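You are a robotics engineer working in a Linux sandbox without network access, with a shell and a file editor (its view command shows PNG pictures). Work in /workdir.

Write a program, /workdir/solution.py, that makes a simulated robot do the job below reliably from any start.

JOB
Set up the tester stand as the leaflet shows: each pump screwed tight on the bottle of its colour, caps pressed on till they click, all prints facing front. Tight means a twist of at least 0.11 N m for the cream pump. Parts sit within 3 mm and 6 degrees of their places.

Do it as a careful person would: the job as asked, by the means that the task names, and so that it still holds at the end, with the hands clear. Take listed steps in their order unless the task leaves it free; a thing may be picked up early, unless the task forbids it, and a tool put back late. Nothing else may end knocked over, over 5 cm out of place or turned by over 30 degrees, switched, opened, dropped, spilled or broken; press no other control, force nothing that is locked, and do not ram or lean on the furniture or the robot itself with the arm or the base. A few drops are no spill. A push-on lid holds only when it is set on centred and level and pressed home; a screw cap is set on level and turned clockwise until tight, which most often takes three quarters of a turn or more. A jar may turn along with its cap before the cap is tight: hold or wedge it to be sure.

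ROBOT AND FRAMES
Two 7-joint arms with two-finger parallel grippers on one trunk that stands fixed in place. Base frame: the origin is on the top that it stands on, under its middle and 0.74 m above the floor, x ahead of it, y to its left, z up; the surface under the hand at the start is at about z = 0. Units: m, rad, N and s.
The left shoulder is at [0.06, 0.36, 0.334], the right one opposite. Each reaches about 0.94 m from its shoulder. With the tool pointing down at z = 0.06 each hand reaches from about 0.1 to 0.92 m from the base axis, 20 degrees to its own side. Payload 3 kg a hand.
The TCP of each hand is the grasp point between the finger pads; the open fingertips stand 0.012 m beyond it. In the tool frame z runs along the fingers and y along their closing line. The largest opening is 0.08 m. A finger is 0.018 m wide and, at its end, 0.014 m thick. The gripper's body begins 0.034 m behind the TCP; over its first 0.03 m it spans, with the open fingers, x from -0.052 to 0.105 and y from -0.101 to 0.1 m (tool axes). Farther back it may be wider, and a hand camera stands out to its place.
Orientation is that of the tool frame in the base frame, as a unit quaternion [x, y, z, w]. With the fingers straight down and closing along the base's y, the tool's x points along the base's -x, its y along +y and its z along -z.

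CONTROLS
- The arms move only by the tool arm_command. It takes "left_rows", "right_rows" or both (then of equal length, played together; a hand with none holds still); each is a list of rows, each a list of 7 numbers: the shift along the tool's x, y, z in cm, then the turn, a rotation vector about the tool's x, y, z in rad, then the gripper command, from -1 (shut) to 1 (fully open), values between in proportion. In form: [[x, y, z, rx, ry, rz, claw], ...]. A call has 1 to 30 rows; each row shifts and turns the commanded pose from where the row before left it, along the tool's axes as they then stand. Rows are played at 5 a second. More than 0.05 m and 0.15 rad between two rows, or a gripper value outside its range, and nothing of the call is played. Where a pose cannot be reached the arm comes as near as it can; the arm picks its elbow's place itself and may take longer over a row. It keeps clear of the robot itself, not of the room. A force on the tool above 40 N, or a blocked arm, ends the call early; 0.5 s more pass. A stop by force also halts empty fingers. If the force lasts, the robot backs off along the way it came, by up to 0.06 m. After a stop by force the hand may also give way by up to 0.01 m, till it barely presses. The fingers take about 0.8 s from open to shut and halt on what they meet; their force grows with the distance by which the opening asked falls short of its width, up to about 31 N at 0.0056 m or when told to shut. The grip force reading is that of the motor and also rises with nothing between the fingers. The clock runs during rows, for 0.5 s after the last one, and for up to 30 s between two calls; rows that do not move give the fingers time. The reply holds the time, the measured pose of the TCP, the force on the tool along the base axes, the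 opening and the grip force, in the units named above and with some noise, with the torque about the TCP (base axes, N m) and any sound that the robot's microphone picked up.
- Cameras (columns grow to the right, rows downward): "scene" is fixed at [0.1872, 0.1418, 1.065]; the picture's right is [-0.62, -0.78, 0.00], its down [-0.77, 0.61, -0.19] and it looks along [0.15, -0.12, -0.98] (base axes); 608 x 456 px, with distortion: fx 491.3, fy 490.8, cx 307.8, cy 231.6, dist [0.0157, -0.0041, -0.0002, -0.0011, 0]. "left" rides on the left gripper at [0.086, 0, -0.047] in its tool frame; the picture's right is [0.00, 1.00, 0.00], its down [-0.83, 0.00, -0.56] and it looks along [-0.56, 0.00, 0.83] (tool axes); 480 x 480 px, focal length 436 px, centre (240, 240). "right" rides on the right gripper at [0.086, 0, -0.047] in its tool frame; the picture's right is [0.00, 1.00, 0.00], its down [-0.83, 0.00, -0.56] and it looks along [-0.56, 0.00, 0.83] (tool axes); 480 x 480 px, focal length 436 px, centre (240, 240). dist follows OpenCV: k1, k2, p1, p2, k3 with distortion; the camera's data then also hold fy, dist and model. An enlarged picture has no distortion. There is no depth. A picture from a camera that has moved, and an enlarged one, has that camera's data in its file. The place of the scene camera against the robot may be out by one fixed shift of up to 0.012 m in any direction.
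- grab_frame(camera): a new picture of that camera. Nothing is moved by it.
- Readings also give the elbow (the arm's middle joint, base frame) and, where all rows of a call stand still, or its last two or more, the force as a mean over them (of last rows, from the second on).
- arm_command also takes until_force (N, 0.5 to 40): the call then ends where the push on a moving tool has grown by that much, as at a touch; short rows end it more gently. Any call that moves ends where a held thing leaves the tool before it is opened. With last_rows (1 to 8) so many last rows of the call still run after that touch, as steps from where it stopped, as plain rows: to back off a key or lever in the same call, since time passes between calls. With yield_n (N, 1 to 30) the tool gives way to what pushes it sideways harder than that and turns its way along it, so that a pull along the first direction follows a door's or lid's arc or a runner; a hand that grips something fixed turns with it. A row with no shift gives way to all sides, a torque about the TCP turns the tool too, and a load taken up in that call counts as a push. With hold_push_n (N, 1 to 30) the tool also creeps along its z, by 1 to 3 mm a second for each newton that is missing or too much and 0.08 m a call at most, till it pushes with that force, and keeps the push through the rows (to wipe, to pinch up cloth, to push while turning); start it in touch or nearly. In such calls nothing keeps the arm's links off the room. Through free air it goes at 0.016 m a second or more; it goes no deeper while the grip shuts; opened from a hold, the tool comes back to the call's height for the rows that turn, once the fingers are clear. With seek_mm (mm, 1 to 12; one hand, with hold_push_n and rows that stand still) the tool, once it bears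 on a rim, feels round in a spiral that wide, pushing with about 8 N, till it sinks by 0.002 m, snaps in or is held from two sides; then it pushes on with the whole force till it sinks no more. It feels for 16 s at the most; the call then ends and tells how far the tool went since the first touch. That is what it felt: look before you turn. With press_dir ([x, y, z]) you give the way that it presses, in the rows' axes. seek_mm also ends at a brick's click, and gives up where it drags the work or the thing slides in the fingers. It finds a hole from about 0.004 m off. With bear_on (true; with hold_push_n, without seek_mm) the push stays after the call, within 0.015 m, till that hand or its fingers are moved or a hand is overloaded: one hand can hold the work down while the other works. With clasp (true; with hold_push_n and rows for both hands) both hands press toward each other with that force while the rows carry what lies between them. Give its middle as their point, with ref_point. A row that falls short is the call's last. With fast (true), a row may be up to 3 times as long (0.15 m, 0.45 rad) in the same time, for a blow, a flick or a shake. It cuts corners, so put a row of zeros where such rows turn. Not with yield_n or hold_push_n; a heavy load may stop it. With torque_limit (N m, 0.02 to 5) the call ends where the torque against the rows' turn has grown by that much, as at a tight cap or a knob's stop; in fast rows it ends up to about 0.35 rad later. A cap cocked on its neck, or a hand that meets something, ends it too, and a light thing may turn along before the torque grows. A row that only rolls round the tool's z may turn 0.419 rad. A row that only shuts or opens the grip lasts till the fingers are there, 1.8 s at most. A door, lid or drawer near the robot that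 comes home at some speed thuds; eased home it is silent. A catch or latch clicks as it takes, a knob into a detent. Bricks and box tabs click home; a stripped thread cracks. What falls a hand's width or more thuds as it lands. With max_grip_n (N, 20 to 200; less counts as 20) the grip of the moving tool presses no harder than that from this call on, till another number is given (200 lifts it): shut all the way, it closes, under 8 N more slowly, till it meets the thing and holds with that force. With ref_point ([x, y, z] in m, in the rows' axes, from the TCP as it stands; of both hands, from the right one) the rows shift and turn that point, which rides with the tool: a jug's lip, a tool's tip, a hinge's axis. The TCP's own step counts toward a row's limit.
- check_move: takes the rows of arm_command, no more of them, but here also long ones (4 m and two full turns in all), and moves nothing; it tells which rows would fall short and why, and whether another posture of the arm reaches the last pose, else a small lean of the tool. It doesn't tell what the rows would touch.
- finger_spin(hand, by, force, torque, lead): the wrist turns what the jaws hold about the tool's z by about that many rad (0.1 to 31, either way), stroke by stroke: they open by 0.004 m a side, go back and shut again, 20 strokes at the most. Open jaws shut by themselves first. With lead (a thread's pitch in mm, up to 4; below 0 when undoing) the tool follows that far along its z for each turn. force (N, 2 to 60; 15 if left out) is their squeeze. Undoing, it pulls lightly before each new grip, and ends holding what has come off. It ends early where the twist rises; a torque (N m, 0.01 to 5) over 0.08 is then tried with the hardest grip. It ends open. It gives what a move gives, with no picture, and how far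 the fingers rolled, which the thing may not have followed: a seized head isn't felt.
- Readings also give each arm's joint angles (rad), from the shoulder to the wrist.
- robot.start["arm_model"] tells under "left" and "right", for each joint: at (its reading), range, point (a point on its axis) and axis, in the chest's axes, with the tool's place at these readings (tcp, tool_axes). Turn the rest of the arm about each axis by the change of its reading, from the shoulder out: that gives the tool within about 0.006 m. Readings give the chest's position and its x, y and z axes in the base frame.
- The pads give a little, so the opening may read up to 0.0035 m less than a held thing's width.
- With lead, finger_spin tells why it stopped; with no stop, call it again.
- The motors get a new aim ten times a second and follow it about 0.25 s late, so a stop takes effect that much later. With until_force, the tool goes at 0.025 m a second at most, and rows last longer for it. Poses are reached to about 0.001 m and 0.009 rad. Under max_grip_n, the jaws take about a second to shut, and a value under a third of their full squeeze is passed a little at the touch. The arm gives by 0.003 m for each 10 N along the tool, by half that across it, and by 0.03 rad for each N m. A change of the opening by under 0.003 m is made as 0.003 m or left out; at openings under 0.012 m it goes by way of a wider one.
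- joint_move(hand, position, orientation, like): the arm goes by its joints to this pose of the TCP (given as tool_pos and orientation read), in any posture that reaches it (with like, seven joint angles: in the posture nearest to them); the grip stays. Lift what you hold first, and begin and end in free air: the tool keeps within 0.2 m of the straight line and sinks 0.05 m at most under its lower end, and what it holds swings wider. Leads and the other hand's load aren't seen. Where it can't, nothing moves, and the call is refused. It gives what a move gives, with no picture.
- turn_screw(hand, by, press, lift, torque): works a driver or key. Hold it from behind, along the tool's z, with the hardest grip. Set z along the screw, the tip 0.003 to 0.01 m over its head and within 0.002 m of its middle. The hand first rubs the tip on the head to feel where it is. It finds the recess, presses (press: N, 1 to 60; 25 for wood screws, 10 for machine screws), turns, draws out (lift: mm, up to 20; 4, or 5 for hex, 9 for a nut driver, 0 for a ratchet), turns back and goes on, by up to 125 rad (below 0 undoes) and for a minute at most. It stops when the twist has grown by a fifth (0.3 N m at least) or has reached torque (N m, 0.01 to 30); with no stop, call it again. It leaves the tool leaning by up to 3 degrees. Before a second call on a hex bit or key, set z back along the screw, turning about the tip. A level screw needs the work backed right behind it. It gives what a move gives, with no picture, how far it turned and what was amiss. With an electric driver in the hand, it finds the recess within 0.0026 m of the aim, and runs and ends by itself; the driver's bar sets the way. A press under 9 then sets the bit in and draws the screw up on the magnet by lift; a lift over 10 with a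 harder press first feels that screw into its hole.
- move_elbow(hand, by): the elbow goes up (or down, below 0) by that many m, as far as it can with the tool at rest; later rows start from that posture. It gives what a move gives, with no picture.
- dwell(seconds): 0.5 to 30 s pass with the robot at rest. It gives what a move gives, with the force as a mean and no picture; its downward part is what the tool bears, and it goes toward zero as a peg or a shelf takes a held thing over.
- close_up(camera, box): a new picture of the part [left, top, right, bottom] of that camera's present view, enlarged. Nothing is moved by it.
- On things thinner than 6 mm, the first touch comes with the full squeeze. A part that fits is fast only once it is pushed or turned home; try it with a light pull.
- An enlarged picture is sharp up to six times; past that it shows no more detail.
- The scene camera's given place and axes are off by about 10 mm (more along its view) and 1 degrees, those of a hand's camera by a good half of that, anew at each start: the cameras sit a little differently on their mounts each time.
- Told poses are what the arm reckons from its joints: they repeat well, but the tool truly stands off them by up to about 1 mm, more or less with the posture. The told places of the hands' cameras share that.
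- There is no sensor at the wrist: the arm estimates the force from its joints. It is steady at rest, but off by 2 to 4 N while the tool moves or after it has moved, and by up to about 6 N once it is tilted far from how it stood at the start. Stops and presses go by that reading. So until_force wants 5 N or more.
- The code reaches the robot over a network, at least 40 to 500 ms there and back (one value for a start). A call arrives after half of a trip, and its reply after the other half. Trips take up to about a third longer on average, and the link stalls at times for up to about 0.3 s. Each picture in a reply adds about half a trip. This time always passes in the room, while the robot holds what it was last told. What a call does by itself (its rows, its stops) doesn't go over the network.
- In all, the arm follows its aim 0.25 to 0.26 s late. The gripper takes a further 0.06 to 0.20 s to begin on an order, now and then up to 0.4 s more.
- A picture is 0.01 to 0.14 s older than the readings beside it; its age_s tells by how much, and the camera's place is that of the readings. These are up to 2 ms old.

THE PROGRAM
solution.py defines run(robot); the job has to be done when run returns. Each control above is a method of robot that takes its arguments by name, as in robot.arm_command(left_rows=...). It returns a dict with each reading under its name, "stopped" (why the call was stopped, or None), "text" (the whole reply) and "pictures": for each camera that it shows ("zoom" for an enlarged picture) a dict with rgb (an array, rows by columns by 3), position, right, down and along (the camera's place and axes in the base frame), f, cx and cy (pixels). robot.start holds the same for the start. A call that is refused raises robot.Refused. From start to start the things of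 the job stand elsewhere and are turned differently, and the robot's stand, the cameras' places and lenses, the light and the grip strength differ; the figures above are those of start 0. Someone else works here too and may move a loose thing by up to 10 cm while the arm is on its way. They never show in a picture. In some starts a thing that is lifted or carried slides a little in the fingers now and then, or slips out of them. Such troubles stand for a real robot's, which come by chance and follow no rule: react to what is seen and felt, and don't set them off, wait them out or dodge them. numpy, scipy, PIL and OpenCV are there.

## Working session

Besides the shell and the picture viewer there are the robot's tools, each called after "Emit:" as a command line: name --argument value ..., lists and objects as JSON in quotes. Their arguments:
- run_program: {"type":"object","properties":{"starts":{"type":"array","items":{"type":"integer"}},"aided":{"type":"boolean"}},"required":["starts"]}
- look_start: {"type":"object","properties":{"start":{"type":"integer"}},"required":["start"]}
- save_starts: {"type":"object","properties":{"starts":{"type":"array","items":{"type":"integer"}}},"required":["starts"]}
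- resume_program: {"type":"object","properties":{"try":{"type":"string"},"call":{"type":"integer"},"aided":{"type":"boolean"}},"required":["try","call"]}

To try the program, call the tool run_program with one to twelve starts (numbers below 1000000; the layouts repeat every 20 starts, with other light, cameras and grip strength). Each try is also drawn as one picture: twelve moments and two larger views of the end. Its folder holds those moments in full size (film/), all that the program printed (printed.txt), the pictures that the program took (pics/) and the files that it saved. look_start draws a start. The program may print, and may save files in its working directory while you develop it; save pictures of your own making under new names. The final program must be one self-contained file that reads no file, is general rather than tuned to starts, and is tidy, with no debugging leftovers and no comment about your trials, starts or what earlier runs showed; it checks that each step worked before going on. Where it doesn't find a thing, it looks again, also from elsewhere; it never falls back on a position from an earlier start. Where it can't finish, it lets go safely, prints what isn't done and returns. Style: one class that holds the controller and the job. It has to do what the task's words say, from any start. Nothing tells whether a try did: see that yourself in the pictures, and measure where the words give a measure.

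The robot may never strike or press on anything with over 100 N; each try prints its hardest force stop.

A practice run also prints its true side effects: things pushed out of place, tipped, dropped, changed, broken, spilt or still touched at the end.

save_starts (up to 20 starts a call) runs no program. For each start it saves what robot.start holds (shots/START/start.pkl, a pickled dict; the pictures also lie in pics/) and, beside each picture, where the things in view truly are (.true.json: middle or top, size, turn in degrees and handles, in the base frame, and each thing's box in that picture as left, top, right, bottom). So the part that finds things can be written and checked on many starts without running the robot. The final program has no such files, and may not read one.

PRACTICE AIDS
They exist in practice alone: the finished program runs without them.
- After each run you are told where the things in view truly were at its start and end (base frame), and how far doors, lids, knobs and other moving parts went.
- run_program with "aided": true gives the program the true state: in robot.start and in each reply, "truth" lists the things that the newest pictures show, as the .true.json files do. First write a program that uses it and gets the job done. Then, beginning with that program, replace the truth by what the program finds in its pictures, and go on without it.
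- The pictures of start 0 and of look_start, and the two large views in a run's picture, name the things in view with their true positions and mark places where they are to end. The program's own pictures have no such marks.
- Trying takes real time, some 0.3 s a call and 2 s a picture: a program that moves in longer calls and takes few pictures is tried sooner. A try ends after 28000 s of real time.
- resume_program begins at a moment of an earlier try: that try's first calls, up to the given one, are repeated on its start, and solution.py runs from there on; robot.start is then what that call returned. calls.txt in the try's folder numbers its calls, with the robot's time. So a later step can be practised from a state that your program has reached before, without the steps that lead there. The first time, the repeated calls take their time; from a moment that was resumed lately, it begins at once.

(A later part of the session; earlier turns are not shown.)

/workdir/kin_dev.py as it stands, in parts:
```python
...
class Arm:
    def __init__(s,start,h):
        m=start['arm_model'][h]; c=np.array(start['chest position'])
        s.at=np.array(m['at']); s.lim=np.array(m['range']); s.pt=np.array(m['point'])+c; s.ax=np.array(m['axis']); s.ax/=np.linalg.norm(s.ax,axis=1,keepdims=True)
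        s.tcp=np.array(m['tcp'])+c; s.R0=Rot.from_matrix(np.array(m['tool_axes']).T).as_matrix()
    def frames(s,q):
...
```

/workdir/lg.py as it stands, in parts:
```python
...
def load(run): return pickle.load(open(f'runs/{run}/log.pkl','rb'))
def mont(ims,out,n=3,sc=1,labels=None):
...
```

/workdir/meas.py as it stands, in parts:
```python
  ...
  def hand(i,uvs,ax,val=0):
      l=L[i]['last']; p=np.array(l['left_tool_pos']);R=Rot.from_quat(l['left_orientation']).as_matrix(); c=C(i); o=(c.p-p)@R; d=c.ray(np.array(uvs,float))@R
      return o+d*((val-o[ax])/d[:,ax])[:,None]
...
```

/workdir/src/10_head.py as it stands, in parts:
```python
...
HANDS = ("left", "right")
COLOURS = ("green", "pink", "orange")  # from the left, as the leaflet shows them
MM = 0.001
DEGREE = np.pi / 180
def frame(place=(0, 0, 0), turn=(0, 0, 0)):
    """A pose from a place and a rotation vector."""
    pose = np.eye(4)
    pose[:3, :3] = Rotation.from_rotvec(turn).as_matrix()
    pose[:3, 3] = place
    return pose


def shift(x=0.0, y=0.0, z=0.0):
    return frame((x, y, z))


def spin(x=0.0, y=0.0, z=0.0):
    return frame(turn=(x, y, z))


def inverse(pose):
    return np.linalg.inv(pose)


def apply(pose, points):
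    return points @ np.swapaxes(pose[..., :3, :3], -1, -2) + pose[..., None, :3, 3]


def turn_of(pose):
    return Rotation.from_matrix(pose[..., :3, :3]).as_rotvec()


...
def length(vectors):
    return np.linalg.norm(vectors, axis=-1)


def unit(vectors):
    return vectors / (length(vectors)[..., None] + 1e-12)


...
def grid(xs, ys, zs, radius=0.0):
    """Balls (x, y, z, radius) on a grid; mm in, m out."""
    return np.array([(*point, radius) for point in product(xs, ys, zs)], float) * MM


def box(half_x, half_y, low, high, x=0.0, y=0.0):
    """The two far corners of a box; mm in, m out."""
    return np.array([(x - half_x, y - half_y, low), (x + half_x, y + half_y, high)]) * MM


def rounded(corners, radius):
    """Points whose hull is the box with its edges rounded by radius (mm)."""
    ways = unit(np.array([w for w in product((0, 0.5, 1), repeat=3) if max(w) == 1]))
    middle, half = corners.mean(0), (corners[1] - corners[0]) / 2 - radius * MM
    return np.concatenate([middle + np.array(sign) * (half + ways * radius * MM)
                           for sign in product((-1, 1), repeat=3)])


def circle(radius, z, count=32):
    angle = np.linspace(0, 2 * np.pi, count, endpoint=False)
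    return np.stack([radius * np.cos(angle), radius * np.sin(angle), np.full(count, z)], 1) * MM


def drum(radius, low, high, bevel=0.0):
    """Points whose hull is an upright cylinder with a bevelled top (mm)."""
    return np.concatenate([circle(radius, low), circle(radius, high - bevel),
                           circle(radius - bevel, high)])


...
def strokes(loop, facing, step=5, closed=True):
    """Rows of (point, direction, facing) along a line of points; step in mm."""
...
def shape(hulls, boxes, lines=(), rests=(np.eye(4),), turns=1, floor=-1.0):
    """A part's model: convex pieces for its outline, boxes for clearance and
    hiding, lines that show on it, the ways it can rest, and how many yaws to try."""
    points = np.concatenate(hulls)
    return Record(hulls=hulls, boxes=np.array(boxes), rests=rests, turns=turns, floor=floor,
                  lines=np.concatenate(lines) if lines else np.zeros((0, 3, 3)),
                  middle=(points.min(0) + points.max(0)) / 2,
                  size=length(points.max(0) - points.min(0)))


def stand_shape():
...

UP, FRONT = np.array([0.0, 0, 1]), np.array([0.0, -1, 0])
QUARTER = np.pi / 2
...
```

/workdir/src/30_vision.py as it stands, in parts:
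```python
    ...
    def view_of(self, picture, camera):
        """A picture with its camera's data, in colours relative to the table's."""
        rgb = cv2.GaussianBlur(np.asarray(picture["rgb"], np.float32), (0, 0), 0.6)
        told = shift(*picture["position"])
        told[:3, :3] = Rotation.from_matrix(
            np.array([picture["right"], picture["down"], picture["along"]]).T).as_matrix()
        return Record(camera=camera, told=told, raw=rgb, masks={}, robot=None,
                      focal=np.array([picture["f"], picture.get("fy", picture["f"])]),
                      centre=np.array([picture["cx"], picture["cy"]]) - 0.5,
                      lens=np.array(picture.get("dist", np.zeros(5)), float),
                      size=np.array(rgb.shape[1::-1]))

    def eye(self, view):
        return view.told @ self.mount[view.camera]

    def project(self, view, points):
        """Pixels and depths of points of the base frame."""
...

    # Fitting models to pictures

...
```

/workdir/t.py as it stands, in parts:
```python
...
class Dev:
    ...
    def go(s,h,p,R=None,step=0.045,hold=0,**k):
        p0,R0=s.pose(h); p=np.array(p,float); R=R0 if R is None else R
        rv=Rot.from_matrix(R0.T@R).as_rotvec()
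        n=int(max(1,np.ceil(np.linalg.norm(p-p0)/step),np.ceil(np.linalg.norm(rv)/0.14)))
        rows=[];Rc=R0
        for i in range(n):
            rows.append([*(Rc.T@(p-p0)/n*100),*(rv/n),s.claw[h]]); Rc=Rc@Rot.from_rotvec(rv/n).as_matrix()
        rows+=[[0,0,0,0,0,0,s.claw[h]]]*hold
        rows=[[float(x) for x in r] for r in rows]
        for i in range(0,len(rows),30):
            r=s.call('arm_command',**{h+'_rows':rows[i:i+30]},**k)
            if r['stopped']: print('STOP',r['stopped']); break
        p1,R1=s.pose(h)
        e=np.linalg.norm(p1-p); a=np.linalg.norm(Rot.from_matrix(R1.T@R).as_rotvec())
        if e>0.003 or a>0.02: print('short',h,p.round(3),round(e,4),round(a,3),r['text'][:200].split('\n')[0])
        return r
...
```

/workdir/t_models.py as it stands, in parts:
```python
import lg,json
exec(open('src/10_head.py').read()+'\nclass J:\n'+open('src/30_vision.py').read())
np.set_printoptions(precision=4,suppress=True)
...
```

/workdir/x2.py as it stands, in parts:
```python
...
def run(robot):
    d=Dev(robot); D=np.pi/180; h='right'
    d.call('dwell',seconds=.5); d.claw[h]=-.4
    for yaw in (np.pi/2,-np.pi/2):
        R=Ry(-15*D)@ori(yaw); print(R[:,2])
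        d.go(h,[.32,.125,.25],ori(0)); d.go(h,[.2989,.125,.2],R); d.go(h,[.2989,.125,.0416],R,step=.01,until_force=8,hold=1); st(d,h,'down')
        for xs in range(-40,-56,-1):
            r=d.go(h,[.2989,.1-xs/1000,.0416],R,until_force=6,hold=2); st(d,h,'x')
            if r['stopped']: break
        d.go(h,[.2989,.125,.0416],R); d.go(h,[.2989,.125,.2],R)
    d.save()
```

View /workdir/pics/a.png

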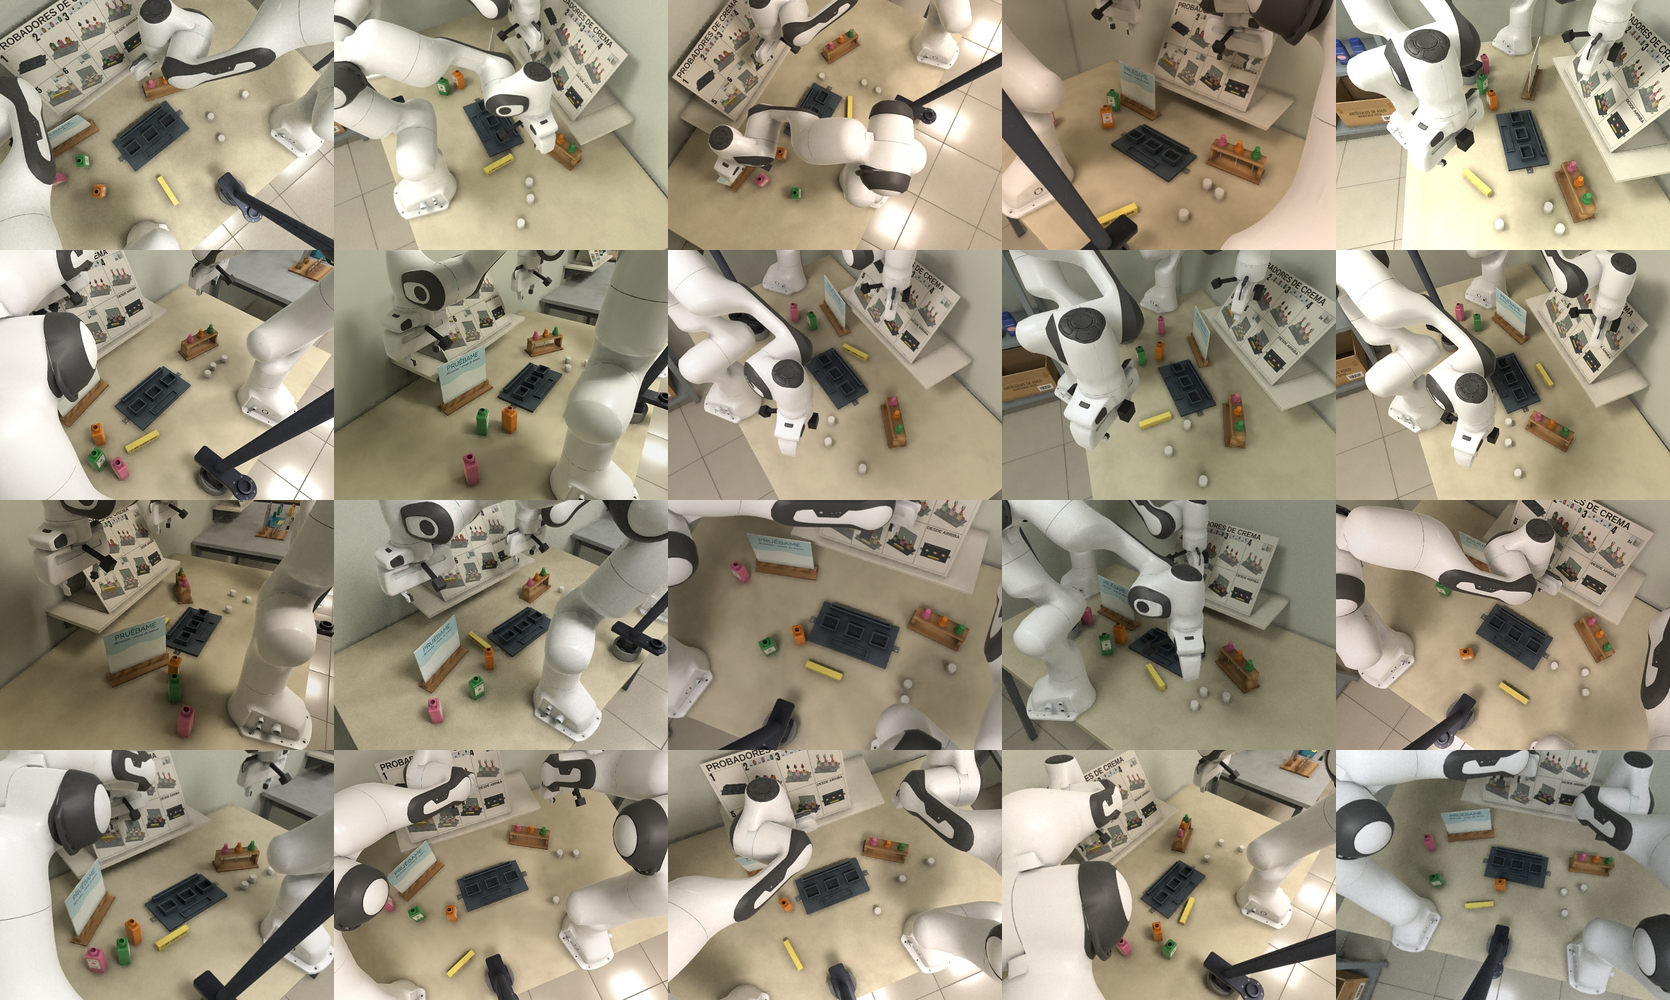

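```bash
cd /workdir && python - <<'EOF'
import re
s=open('src/10_head.py').read()
i=s.index('UP, FRONT =')
s=s[:i].rstrip()+'''


def about(axis, angles):
    """Rotation matrices about one axis."""
    angles, cross = np.asarray(angles, float)[..., None, None], np.cross(np.eye(3), axis)
    return np.eye(3) + np.sin(angles) * cross + (1 - np.cos(angles)) * (cross @ cross)


def turned(rotations, vectors):
    return np.einsum("...ij,...j->...i", rotations, vectors)


def undone(rotations):
    return np.swapaxes(rotations, -1, -2)


def angle_about(axis, source, target):
    """The turn about an axis that takes source toward target."""
    return np.arctan2(np.cross(source, target) @ axis,
                      (source * target).sum(-1) - (source @ axis) * (target @ axis))


def two_angles(outer, inner, source, target, sign):
    """The turns about two square axes that take source to target, and whether they exist."""
    first, second = target @ outer, source @ inner
    rest = (source * source).sum(-1) - first ** 2 - second ** 2
    between = (first[..., None] * outer + second[..., None] * inner
               + (sign * np.sqrt(np.maximum(rest, 0)))[..., None] * np.cross(outer, inner))
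    return angle_about(outer, between, target), angle_about(inner, source, between), rest >= 0


def pointing(yaw, pitch=0.0):
    """The tool pointing down, its camera toward yaw + 180 degrees; a pitch above 0
    swings the fingers away from the camera's side."""
    return spin(z=yaw) @ spin(y=np.pi - pitch)


UP = np.array([0.0, 0, 1])
QUARTER = np.pi / 2
RACK = [box(90, 35, 0, 8), box(84, 22, 66, 74), box(4, 22, 8, 66, -80), box(4, 22, 8, 66, 80)]
SHAPES = {
    "stand": stand_shape(),
    "shelf": shape([], [box(320, 130, 100, 150, y=320), box(1500, 50, 0, 1500, y=465)]),
    "leaflet": shape([], [box(270, 6, 0, 315)]),
    "rest": shape([], [box(110, 30, 0, 32)]),
    "rack": shape([rounded(part, 1) for part in RACK], RACK, turns=12),
    "bottle": shape([rounded(box(22, 16, 0, 82), 4), drum(10, 82, 95, 0.8)],
                    [box(22, 16, 0, 82), box(10, 10, 82, 95)],
                    [strokes(circle(7.5, 95, 24), UP)], turns=6),
    "pump": shape([drum(14, 0, 16, 1), drum(10.5, 16, 23, 1), drum(7.5, 23, 40, 1.2)],
                  [box(14, 14, 0, 16), box(9, 9, 16, 40), box(2, 2, -60, 0)]),
    "cap": shape([drum(13.5, 0, 29, 1.3)], [box(13.5, 13.5, 0, 29)]),
    "block": shape([rounded(box(60, 10, 0, 26), 1)], [box(60, 10, 0, 26)], turns=12),
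    "card": shape([rounded(box(100, 0, 110, 180, y=-2), 0)], [box(100, 2, 0, 180)], turns=12, floor=0.12),
}

# The hand without its fingers, as balls in the tool frame.
HAND = np.concatenate([
    grid((-9, 9), range(-95, 96, 10), [-43], 9), grid((-9, 9), range(-92, 93, 13), [-60], 12),
    grid([0], range(-80, 81, 20), [-88], 25), grid([-38], (-5, 5), (-57, -70), 16),
    grid([60], [0], [-85], 20), grid([0], [0], (-135, -175), 50),
    grid([0], (-78, 72), [-135], 28), grid([92], [0], [-64], 32)])
POLE = np.concatenate([
    grid((-85, -40, 0, 45), [0], [100], 55), grid([0], [0], [35], 70),
    np.linspace((-0.008, 0, 0.1, 0.04), (-0.19, 0, 1.0, 0.04), 18)])
CAMERA_PLACE, CAMERA_PITCH = np.array([0.086, 0, -0.047]), 34 * DEGREE
OPEN = 0.08
'''
s=s.replace('''    points = np.concatenate(hulls)
    return Record(hulls=hulls, boxes=np.array(boxes), rests=rests, turns=turns, floor=floor,''','''    points = np.concatenate(hulls or boxes)
    return Record(hulls=hulls, boxes=np.array(boxes), rests=rests, turns=turns, floor=floor,''')
open('src/10_head.py','w').write(s)
EOF
cat > src/20_robot.py <<'EOF'


class Setback(Exception):
    """A step did not work out; it may be tried again."""


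class TesterStandJob:
    """The controller of both arms and the job."""

    def __init__(self, robot):
        self.robot = robot
        self.readings = robot.start
        self.arms = {hand: self.model_arm(hand) for hand in HANDS}
        self.mount = {camera: np.eye(4) for camera in (*HANDS, "scene")}
        self.table_colour = {}
        self.random = np.random.default_rng(1)
        self.things = {}
        for kind, colour in (("stand", "slate"), ("shelf", None), ("leaflet", None), ("rest", None),
                             ("rack", "wood"), ("card", "teal"), ("block", "yellow")):
            self.add_thing(kind, kind, colour)
        for colour in COLOURS:
            self.add_thing(f"{colour} bottle", "bottle", colour)
            self.add_thing(f"{colour} pump", "pump", colour)
        for number in (1, 2, 3):
            self.add_thing(f"cap {number}", "cap", "white")
        self.stand = self.things["stand"]

    def add_thing(self, name, kind, colour):
        self.things[name] = Record(name=name, kind=kind, colour=colour, shape=SHAPES[kind],
                                   pose=None, placed=False, front=0.0)

    # The arms' geometry

    def model_arm(self, hand):
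        """An arm's joints at the start, and balls round its links with 15 mm to spare."""
        start = self.robot.start
        model = start["arm_model"][hand]
        chest = shift(*start["chest position"])
        points, axes = apply(chest, np.array(model["point"])), unit(np.array(model["axis"]))
        tool = chest @ frame(model["tcp"], turn_of(np.array(model["tool_axes"]).T))
        shoulder, _, upper, elbow, wrist, _, flange = points
        back, up = unit(axes[4] * (axes[4] @ (elbow - wrist))), -tool[:3, 2]
        bulge = unit(np.cross(up, flange - wrist))
        balls = [(0, shoulder * [1, 1, z], 0.075) for z in (0.15, 0.4, 0.65)]
        balls += [(0, shoulder * [1, 1, 0] + unit(shoulder * [0, -1, 0]) * 0.085, 0.075)]
        balls += [(1, shoulder + axes[1] * side, 0.07) for side in (-0.06, 0.06)]
        balls += [(2, shoulder + (upper - shoulder) * part, 0.062) for part in (0.3, 0.55, 0.8)]
        balls += [(3, elbow + axes[3] * side, 0.062) for side in (-0.055, 0.055)]
        balls += [(4, wrist + back * way, 0.062) for way in (0.3, 0.23)]
        balls += [(5, wrist + back * way + bulge * out, 0.045)
                  for way, out in ((0.17, 0.04), (0.115, 0.07), (0.06, 0.08), (0, 0.08))]
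        balls += [(6, wrist + bulge * 0.01, 0.058)]
        balls += [(6, flange + up * way, 0.05) for way in (0.1, 0.145)]
        return Record(hand=hand, zero=np.array(model["at"]), limits=np.array(model["range"]),
                      points=points, axes=axes, tool=tool, base=shoulder * [1, 1, 0],
                      links=np.array([ball[0] for ball in balls]),
                      centres=np.array([ball[1] for ball in balls]),
                      radii=np.array([ball[2] for ball in balls]) + 0.015,
                      opening=OPEN, load=None, grasp=None, park=None)

    @staticmethod
    def link_poses(arm, postures):
        """How each link has moved since the start."""
        poses = [np.broadcast_to(np.eye(4), postures.shape[:-1] + (4, 4))]
        for point, axis, angles in zip(arm.points, arm.axes, np.moveaxis(postures - arm.zero, -1, 0)):
            joint = poses[0].copy()
            joint[..., :3, :3] = about(axis, angles)
            joint[..., :3, 3] = point - joint[..., :3, :3] @ point
            poses.append(poses[-1] @ joint)
        return np.stack(poses, -3)

    def tool_at(self, arm, postures):
        return self.link_poses(arm, postures)[..., 7, :, :] @ arm.tool

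    @staticmethod
    def postures_for(arm, pose):
        """The postures that reach a tool pose, for many angles of the last joint."""
        axes, points = arm.axes, arm.points
        last = np.arange(*arm.limits[6], 0.04) - arm.zero[6]
        whole, back = pose[:3, :3] @ arm.tool[:3, :3].T, about(axes[6], -last)
        turn = whole @ back
        offset = turned(whole, points[6] - back @ points[6] - arm.tool[:3, 3]) + pose[:3, 3]
        span = length(turn @ points[4] + offset - points[0])
        fore, upper = points[4] - points[3], points[0] - points[3]
        cosine = (fore @ fore + upper @ upper - span ** 2) / (2 * length(fore) * length(upper))
        shoulder = turned(undone(turn), points[0] - offset) - points[4]
        middle, found = arm.limits.mean(1), []
        for elbow_sign, wrist_sign in product((1, -1), repeat=2):
            bend = angle_about(axes[3], fore, upper) + elbow_sign * np.arccos(np.clip(cosine, -1, 1))
            elbow = about(axes[3], bend)
            *wrist, exists = two_angles(axes[4], axes[5], shoulder,
                                        turned(undone(elbow), upper) - fore, wrist_sign)
            rest = turn @ undone(elbow @ about(axes[4], wrist[0]) @ about(axes[5], wrist[1]))
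            for sign in (1, -1):
                *swing, _ = two_angles(axes[0], axes[1], axes[2], rest @ axes[2], sign)
                twist = undone(about(axes[0], swing[0]) @ about(axes[1], swing[1])) @ rest
                angles = [*swing, angle_about(axes[2], axes[1], twist @ axes[1]), bend, *wrist, last]
                postures = (np.stack(angles, -1) + arm.zero - middle + np.pi) % (2 * np.pi) - np.pi + middle
                inside = (postures > arm.limits[:, 0] + 0.08) & (postures < arm.limits[:, 1] - 0.08)
                found.append(postures[exists & (abs(cosine) < 0.985) & inside.all(1)])
        return np.concatenate(found)

    @staticmethod
    def hand_balls(opening, load=None, grasp=None):
        """Balls round the fingers, the hand and its load, in the tool frame."""
        half = opening / MM / 2
        parts = [grid(xs, (-half - out, half + out), zs, radius) for xs, out, zs, radius in (
            ((-3, 3), 6, (6, -2), 6), ([0], 9.5, [-12], 9.5), ((0,), 14, [-25], 13))] + [HAND]
        for low, high in load.shape.boxes / MM if load else ():
            radius = max(6, min(high - low) / 2)
            balls = grid(*(np.linspace(a + radius * 0.7, b - radius * 0.7, int((b - a) / radius / 2.5) + 2)
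                           for a, b in zip(low, high)), radius)
            parts.append(np.column_stack([apply(inverse(grasp), balls[:, :3]), balls[:, 3]]))
        return np.concatenate(parts)

    def arm_balls(self, arm, postures, carried):
        """Centres and radii of an arm's balls and of those that its tool carries."""
        links = self.link_poses(arm, postures)
        own = links[..., arm.links, :, :]
        centres = np.concatenate([turned(own[..., :3, :3], arm.centres) + own[..., :3, 3],
                                  apply(links[..., 7, :, :] @ arm.tool, carried[:, :3])], -2)
        return centres, np.append(arm.radii, carried[:, 3])

    def carried_by(self, arm):
        return self.hand_balls(self.width(arm), arm.load, arm.grasp)

    def other(self, arm):
        return self.arms[HANDS[1 - HANDS.index(arm.hand)]]

    # Clearance

    def room_gaps(self, centres, radii, skip=(), within=0.06):
        """How far each ball stays off the things; no farther than within is told."""
        points = centres.reshape(-1, 3)
        radii = np.broadcast_to(radii, centres.shape[:-1]).ravel()
        gaps = np.full(len(points), within)
        held = [arm.load for arm in self.arms.values()]
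        for thing in self.things.values():
            if thing.pose is None or any(thing is spared for spared in (*skip, *held)):
                continue
            local, boxes = (points - thing.pose[:3, 3]) @ thing.pose[:3, :3], thing.shape.boxes
            outside = np.maximum(boxes[:, 0].min(0) - local, local - boxes[:, 1].max(0)).max(1)
            near = np.flatnonzero(outside - radii < within)
            local = local[near, None]
            apart = length(np.maximum(np.maximum(boxes[:, 0] - local, local - boxes[:, 1]), 0))
            gaps[near] = np.minimum(gaps[near], apart.min(1, initial=1) - radii[near])
        return gaps.reshape(centres.shape[:-1])

    def hand_gaps(self, poses, carried, skip=()):
        centres = apply(poses, carried[:, :3])
        return np.minimum(self.room_gaps(centres, carried[:, 3], skip), centres[..., 2] - carried[:, 3])

    def clearance(self, arm, postures, carried, skip=(), partner=None):
        """The least gap of each posture to the room and the robot. partner is the other
        arm's posture, if not its present one."""
        other = self.other(arm)
        centres, radii = self.arm_balls(arm, postures, carried)
        links = np.append(arm.links, np.full(len(carried), 7))
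        moving, outer, inner = links >= 2, links >= 6, links <= 2
        moved = centres[:, moving]
        gaps = np.minimum(self.room_gaps(moved, radii[moving], skip), moved[..., 2] - radii[moving]).min(1)
        fixed, sizes = self.arm_balls(other, self.posture(other) if partner is None else partner,
                                      self.carried_by(other))
        fixed = np.vstack([fixed, POLE[:, :3], self.robot.start["pictures"]["scene"]["position"]])
        sizes = np.concatenate([sizes, POLE[:, 3], [0.06]])
        points = moved.reshape(-1, 3)
        near = (np.maximum(points.min(0) - fixed, fixed - points.max(0)).max(1) - sizes) < 0.13
        apart = (cdist(points, fixed[near]) - sizes[near]).min(1, initial=1)
        gaps = np.minimum(gaps, (apart.reshape(len(postures), -1) - radii[moving]).min(1))
        for first, second, spare in ((outer, inner, 0.01), (links == 7, (links == 4) | (links == 3), 0.0)):
            apart = length(centres[:, first, None] - centres[:, None, second])
            gaps = np.minimum(gaps, (apart - radii[first, None] - radii[second]).min((1, 2)) + spare)
        return gaps

    # Readings and plain moves

    def call(self, control, **arguments):
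        reply = getattr(self.robot, control)(**arguments)
        if "left_tool_pos" in reply:
            self.readings = reply
        for arm in self.arms.values():
            if arm.load:
                arm.load.pose = self.tool(arm) @ inverse(arm.grasp)
        return reply

    def tool(self, arm):
        return frame(self.readings[f"{arm.hand}_tool_pos"],
                     Rotation.from_quat(self.readings[f"{arm.hand}_orientation"]).as_rotvec())

    def posture(self, arm):
        return np.array(self.readings[f"{arm.hand}_joint angles"])

    def width(self, arm):
        return self.readings[f"{arm.hand}_gripper_width"]

    def play(self, arm, steps, **options):
        """Plays rows of a shift (m) and a turn, in the tool's axes."""
        claw = float(np.clip(2 * arm.opening / OPEN - 1, -1, 1))
        rows = [[*map(float, np.multiply(step, [100] * 3 + [1] * 3)), claw] for step in steps]
        for first in range(0, len(rows), 30):
            reply = self.call("arm_command", **{f"{arm.hand}_rows": rows[first:first + 30]}, **options)
            if reply["stopped"]:
                break
        return reply

    def steps_to(self, arm, pose, stride):
        start = self.tool(arm)
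        way, turn = pose[:3, 3] - start[:3, 3], turn_of(inverse(start) @ pose)
        count = int(max(length(way) / stride, length(turn) / 0.12)) + 1
        return [np.append(way @ (start @ spin(*turn * index / count))[:3, :3], turn) / count
                for index in range(count)]

    def glide(self, arm, pose, stride=0.02, touch=None):
        """Moves the tool in a straight line; with touch, till it meets that force.
        Tells whether it was stopped."""
        options = {"until_force": touch} if touch else {}
        return bool(self.play(arm, self.steps_to(arm, pose, stride) + [np.zeros(6)], **options)["stopped"])

    def settle(self, arm, pose, point):
        """Moves to a pose close by, till a point of the tool frame is right where it belongs."""
        for _ in range(3):
            if length(apply(pose, point[None]) - apply(self.tool(arm), point[None]))[0] < 0.0006:
                break
            self.glide(arm, pose)

    def set_fingers(self, arm, opening):
        arm.opening = opening
        self.play(arm, [np.zeros(6)])

    def rise(self, arm, height):
        self.glide(arm, shift(z=height) @ self.tool(arm))

    # Planning

    def strain(self, arm, postures):
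        """How awkward postures are: near their limits, twisted, or far from the present one."""
        room = np.minimum(postures - arm.limits[:, 0], arm.limits[:, 1] - postures)
        return (1.5 * np.exp(-room / 0.15).sum(-1) + 0.25 * postures[:, 2] ** 2 + 0.15 * postures[:, 4] ** 2
                + 0.15 * abs(postures - self.posture(arm)) @ [1, 1, 1, 1, 1, 1, 0.4])

    def best_posture(self, arm, poses, carried, skip=(), partner=None, extra=None):
        """The least awkward posture at the first pose from which the arm follows the others
        clear of everything, as (cost, posture). extra adds to the cost of postures."""
        tracks = []
        for pose in poses:
            postures = self.postures_for(arm, pose)
            if not len(postures):
                return None
            if tracks:
                apart = cdist(tracks[-1], postures)
                keep = apart.min(1) < 0.65
                tracks = [track[keep] for track in tracks]
                postures = postures[apart.argmin(1)[keep]]
            tracks.append(postures)
        costs = np.mean([self.strain(arm, track) for track in tracks], 0)
        costs = costs + (extra(tracks[0]) if extra else 0)
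        order = np.argsort(costs)
        for batch in (order[:16:2], order[16::4][:24]):
            if not len(batch):
                break
            gaps = self.clearance(arm, tracks[0][batch], carried, skip, partner)
            fits = gaps > 0.008
            total = costs[batch] + 30 * np.maximum(0.03 - gaps, 0)
            for track in tracks[1:]:
                gaps = self.clearance(arm, track[batch], self.hand_balls(OPEN)[-5:-1], skip, partner)
                fits &= gaps > 0.002
                total += 30 * np.maximum(0.02 - gaps, 0)
            if fits.any():
                best = np.where(fits, total, np.inf).argmin()
                return total[best], tracks[0][batch[best]]
        return None

    def leg_is_clear(self, arm, start, goal, carried, margins, lean):
        """Whether a move by the joints keeps its margin, which tapers to what its ends have."""
        travel = abs(goal - start) @ [0.6, 0.6, 0.4, 0.5, 0.25, 0.3, 0.15]
        parts = np.linspace(0, 1, int(travel / 0.03) + 3)
        postures = start + parts[:, None] * (goal - start)
        if arm.load and ((self.tool_at(arm, postures) @ inverse(arm.grasp))[:, 2, 2] < lean).any():
            return False
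        need = np.minimum(0.025, np.minimum(margins[0] + 0.08 * parts * travel,
                                            margins[1] + 0.08 * (1 - parts) * travel)) - 0.003
        return all((self.clearance(arm, postures[some], carried) >= need[some]).all()
                   for some in (slice(1, None, 3), slice(0, None, 3), slice(2, None, 3)))

    def waypoints(self, arm, start, goal, scatter):
        """Postures worth passing through between two others."""
        found = []
        for end in (start, goal):
            pose = self.tool_at(arm, end)
            inward = unit((arm.base - pose[:3, 3]) * [1, 1, 0])
            for up, back in ((0.07, 0), (0.16, 0), (0.1, 0.12), (0.1, -0.12), (0.28, 0)):
                postures = self.postures_for(arm, shift(*up * UP + back * inward) @ pose)
                if len(postures):
                    found.append(postures[length(postures - end).argmin()])
        for part in (0, 0.3, 0.5, 0.7, 1):
            blend = start + part * (goal - start)
            for shoulder, elbow in ((-0.3, 2.2), (-0.7, 2.4), (0.0, 1.7)):
                found.append(np.array([blend[0] + blend[2] / 2, shoulder, blend[2] / 2, elbow,
                                       blend[4] / 2, np.pi - elbow + 0.15 * shoulder, blend[6]]))
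        found = np.array(found)
        strays = found[self.random.integers(len(found), size=scatter)]
        found = np.vstack([found, strays + self.random.normal(0, 0.45, strays.shape)])
        return np.clip(found, arm.limits[:, 0] + 0.12, arm.limits[:, 1] - 0.12)

    def route(self, arm, goal):
        """Postures that lead to the goal clear of everything; legs are checked as needed."""
        start, carried = self.posture(arm), self.carried_by(arm)
        ends = np.array([start, goal])
        lean = (self.tool_at(arm, ends) @ inverse(arm.grasp))[:, 2, 2].min() - 0.25 if arm.load else -1
        if self.leg_is_clear(arm, start, goal, carried, self.clearance(arm, ends, carried), lean):
            return [goal]
        for scatter in (0, 60, 150):
            nodes = np.vstack([ends, self.waypoints(arm, start, goal, scatter)])
            margins = self.clearance(arm, nodes, carried)
            keep = (margins > min(0.02, *margins[:2])) | (np.arange(len(nodes)) < 2)
            nodes, margins = nodes[keep], margins[keep]
            costs, clear = cdist(nodes, nodes) + 0.5, set()
            for _ in range(150):
                before = dijkstra(costs, indices=1, return_predecessors=True)[1]
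                path = [0]
                while path[-1] > -1 and path[-1] != 1:
                    path.append(before[path[-1]])
                if path[-1] != 1:
                    break
                for leg in zip(path, path[1:]):
                    if leg in clear or self.leg_is_clear(arm, *nodes[list(leg)], carried,
                                                         margins[list(leg)], lean):
                        clear.add(leg)
                    else:
                        costs[leg] = costs[leg[::-1]] = 0
                        break
                else:
                    return list(nodes[path[1:]])
        raise Setback(f"the {arm.hand} arm finds no clear way")

    def swing(self, arm, goal, depth=0):
        """One leg of a route, in pieces that stay near a straight line."""
        start = self.posture(arm)
        poses = self.tool_at(arm, np.linspace(start, goal, 9))
        places = poses[:, :3, 3]
        straight = (length(places - np.linspace(places[0], places[-1], 9)).max() < 0.15
                    and places[:, 2].min() > min(places[[0, -1], 2]) - 0.035)
        if straight or depth > 2:
            try:
                reply = self.call("joint_move", hand=arm.hand, position=places[-1].tolist(),
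                                  orientation=Rotation.from_matrix(poses[-1, :3, :3]).as_quat().tolist(),
                                  like=goal.tolist())
                if reply["stopped"]:
                    raise Setback(f"the {arm.hand} arm was stopped on its way: {reply['stopped']}")
                return
            except self.robot.Refused as refusal:
                if depth > 1:
                    raise Setback(f"the {arm.hand} arm's move was refused: {refusal}") from None
        self.swing(arm, (start + goal) / 2, depth + 1)
        self.swing(arm, goal, depth + 1)

    def travel(self, arm, goal):
        if abs(goal - self.posture(arm)).max() > 0.02:
            for posture in self.route(arm, goal):
                self.swing(arm, posture)

    def parking(self, arm):
        """A posture out of the other arm's way, on the arm's own side."""
        if arm.park is None:
            side = np.sign(arm.base[1])
            for heading, reach in product(np.array([95, 115, 75, 135, 55]) * DEGREE * side, (0.38, 0.3)):
                place = arm.base + [reach * np.cos(heading), reach * np.sin(heading), 0.4]
                found = self.best_posture(arm, [shift(*place) @ pointing(heading)], self.hand_balls(OPEN))
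                if found and self.clearance(arm, found[1][None], self.hand_balls(OPEN))[0] > 0.04:
                    arm.park = found[1]
                    break
        return self.posture(arm) if arm.park is None else arm.park

    def take_turn(self, arm, posture):
        """Gets the other arm out of the way and brings this one to a posture."""
        other = self.other(arm)
        if abs(self.parking(other) - self.posture(other)).max() > 0.15:
            self.travel(other, self.parking(other))
        self.travel(arm, posture)
EOF
cat > tk.py <<'EOF'
import pickle,time,lg,types
exec(open('src/10_head.py').read()+open('src/20_robot.py').read()+open('src/30_vision.py').read())
np.set_printoptions(precision=3,suppress=True)
ims=[]
for s in (0,1,6,11,13,16):
    st=pickle.load(open(f'shots/{s}/start.pkl','rb')); j=TesterStandJob(Record(start=st))
    v=j.view_of(st['pictures']['scene'],'scene'); im=np.clip(v.raw,0,255).astype(np.uint8)
    for h,a in j.arms.items():
        c,r=j.arm_balls(a,j.posture(a),j.carried_by(a)); r[:len(a.radii)]-=.015
        c=np.vstack([c,POLE[:,:3]]); r=np.append(r,POLE[:,3]-.015)
        u,d=j.project(v,c)
        for uu,dd,rr in zip(u,d,r):
            if dd>.1: cv2.circle(im,tuple(int(x) for x in uu),int(rr*v.focal[0]/dd),(255,0,0),1)
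        t=time.time(); Q=j.postures_for(a,j.tool(a)); t1=time.time()-t
        print(s,h,len(Q),np.abs(Q-j.posture(a)).max(1).min(),abs(j.tool_at(a,Q)-j.tool(a)).max(),t1,j.clearance(a,j.posture(a)[None],j.carried_by(a)),a.limits[[0,6]].ravel())
    ims.append(im)
print(np.array(st['arm_model']['right']['axis']), pointing(0), pointing(0,.3)[:3,2])
lg.mont(ims,'pics/a.png',3)
EOF
python tk.py
```

```text
0 left 86 0.10579140543833791 4.261338198902065e-05 0.0033342838287353516 [0.06] [-2.862  2.862 -3.648  2.077]
0 right 85 0.22391887176737788 7.621721927587172e-05 0.0032122135162353516 [0.06] [-2.862  2.862 -3.648  2.077]
1 left 45 0.033266415464137306 9.715138198926332e-05 0.003710508346557617 [0.06] [-2.862  2.862 -3.648  2.077]
1 right 81 0.02823917037078355 6.691021062704694e-05 0.0032227039337158203 [0.06] [-2.862  2.862 -3.648  2.077]
6 left 85 0.0018596090500123735 0.00010639634147047161 0.0032448768615722656 [0.06] [-2.862  2.862 -3.648  2.077]
6 right 87 0.16614993140367806 8.823455377138245e-05 0.0032062530517578125 [0.06] [-2.862  2.862 -3.648  2.077]
11 left 85 0.01115433274206056 8.53130280916159e-05 0.0037992000579833984 [0.06] [-2.862  2.862 -3.648  2.077]
11 right 57 0.07432968643997435 8.411064734176188e-05 0.003255605697631836 [0.06] [-2.862  2.862 -3.648  2.077]
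13 left 64 0.10713033977253586 9.968378069371599e-05 0.0033125877380371094 [0.06] [-2.862  2.862 -3.648  2.077]
13 right 83 0.009929395485285299 0.00010029146868961725 0.003140687942504883 [0.06] [-2.862  2.862 -3.648  2.077]
16 left 45 0.055222353267844804 3.0627435285132676e-05 0.0031392574310302734 [0.06] [-2.862  2.862 -3.648  2.077]
16 right 87 0.03755704602702627 6.060486568193468e-05 0.0031354427337646484 [0.06] [-2.862  2.862 -3.648  2.077]
[[ 0.     0.     1.   ]
 [ 0.209  0.978  0.   ]
 [-0.19   0.041  0.981]
 [ 0.197  0.98  -0.003]
 [ 0.731 -0.149 -0.666]
 [ 0.199  0.98  -0.   ]
 [ 0.    -0.    -1.   ]] [[-1.  0.  0.  0.]
 [ 0.  1.  0.  0.]
 [-0.  0. -1.  0.]
 [ 0.  0.  0.  1.]] [ 0.296  0.    -0.955]
```

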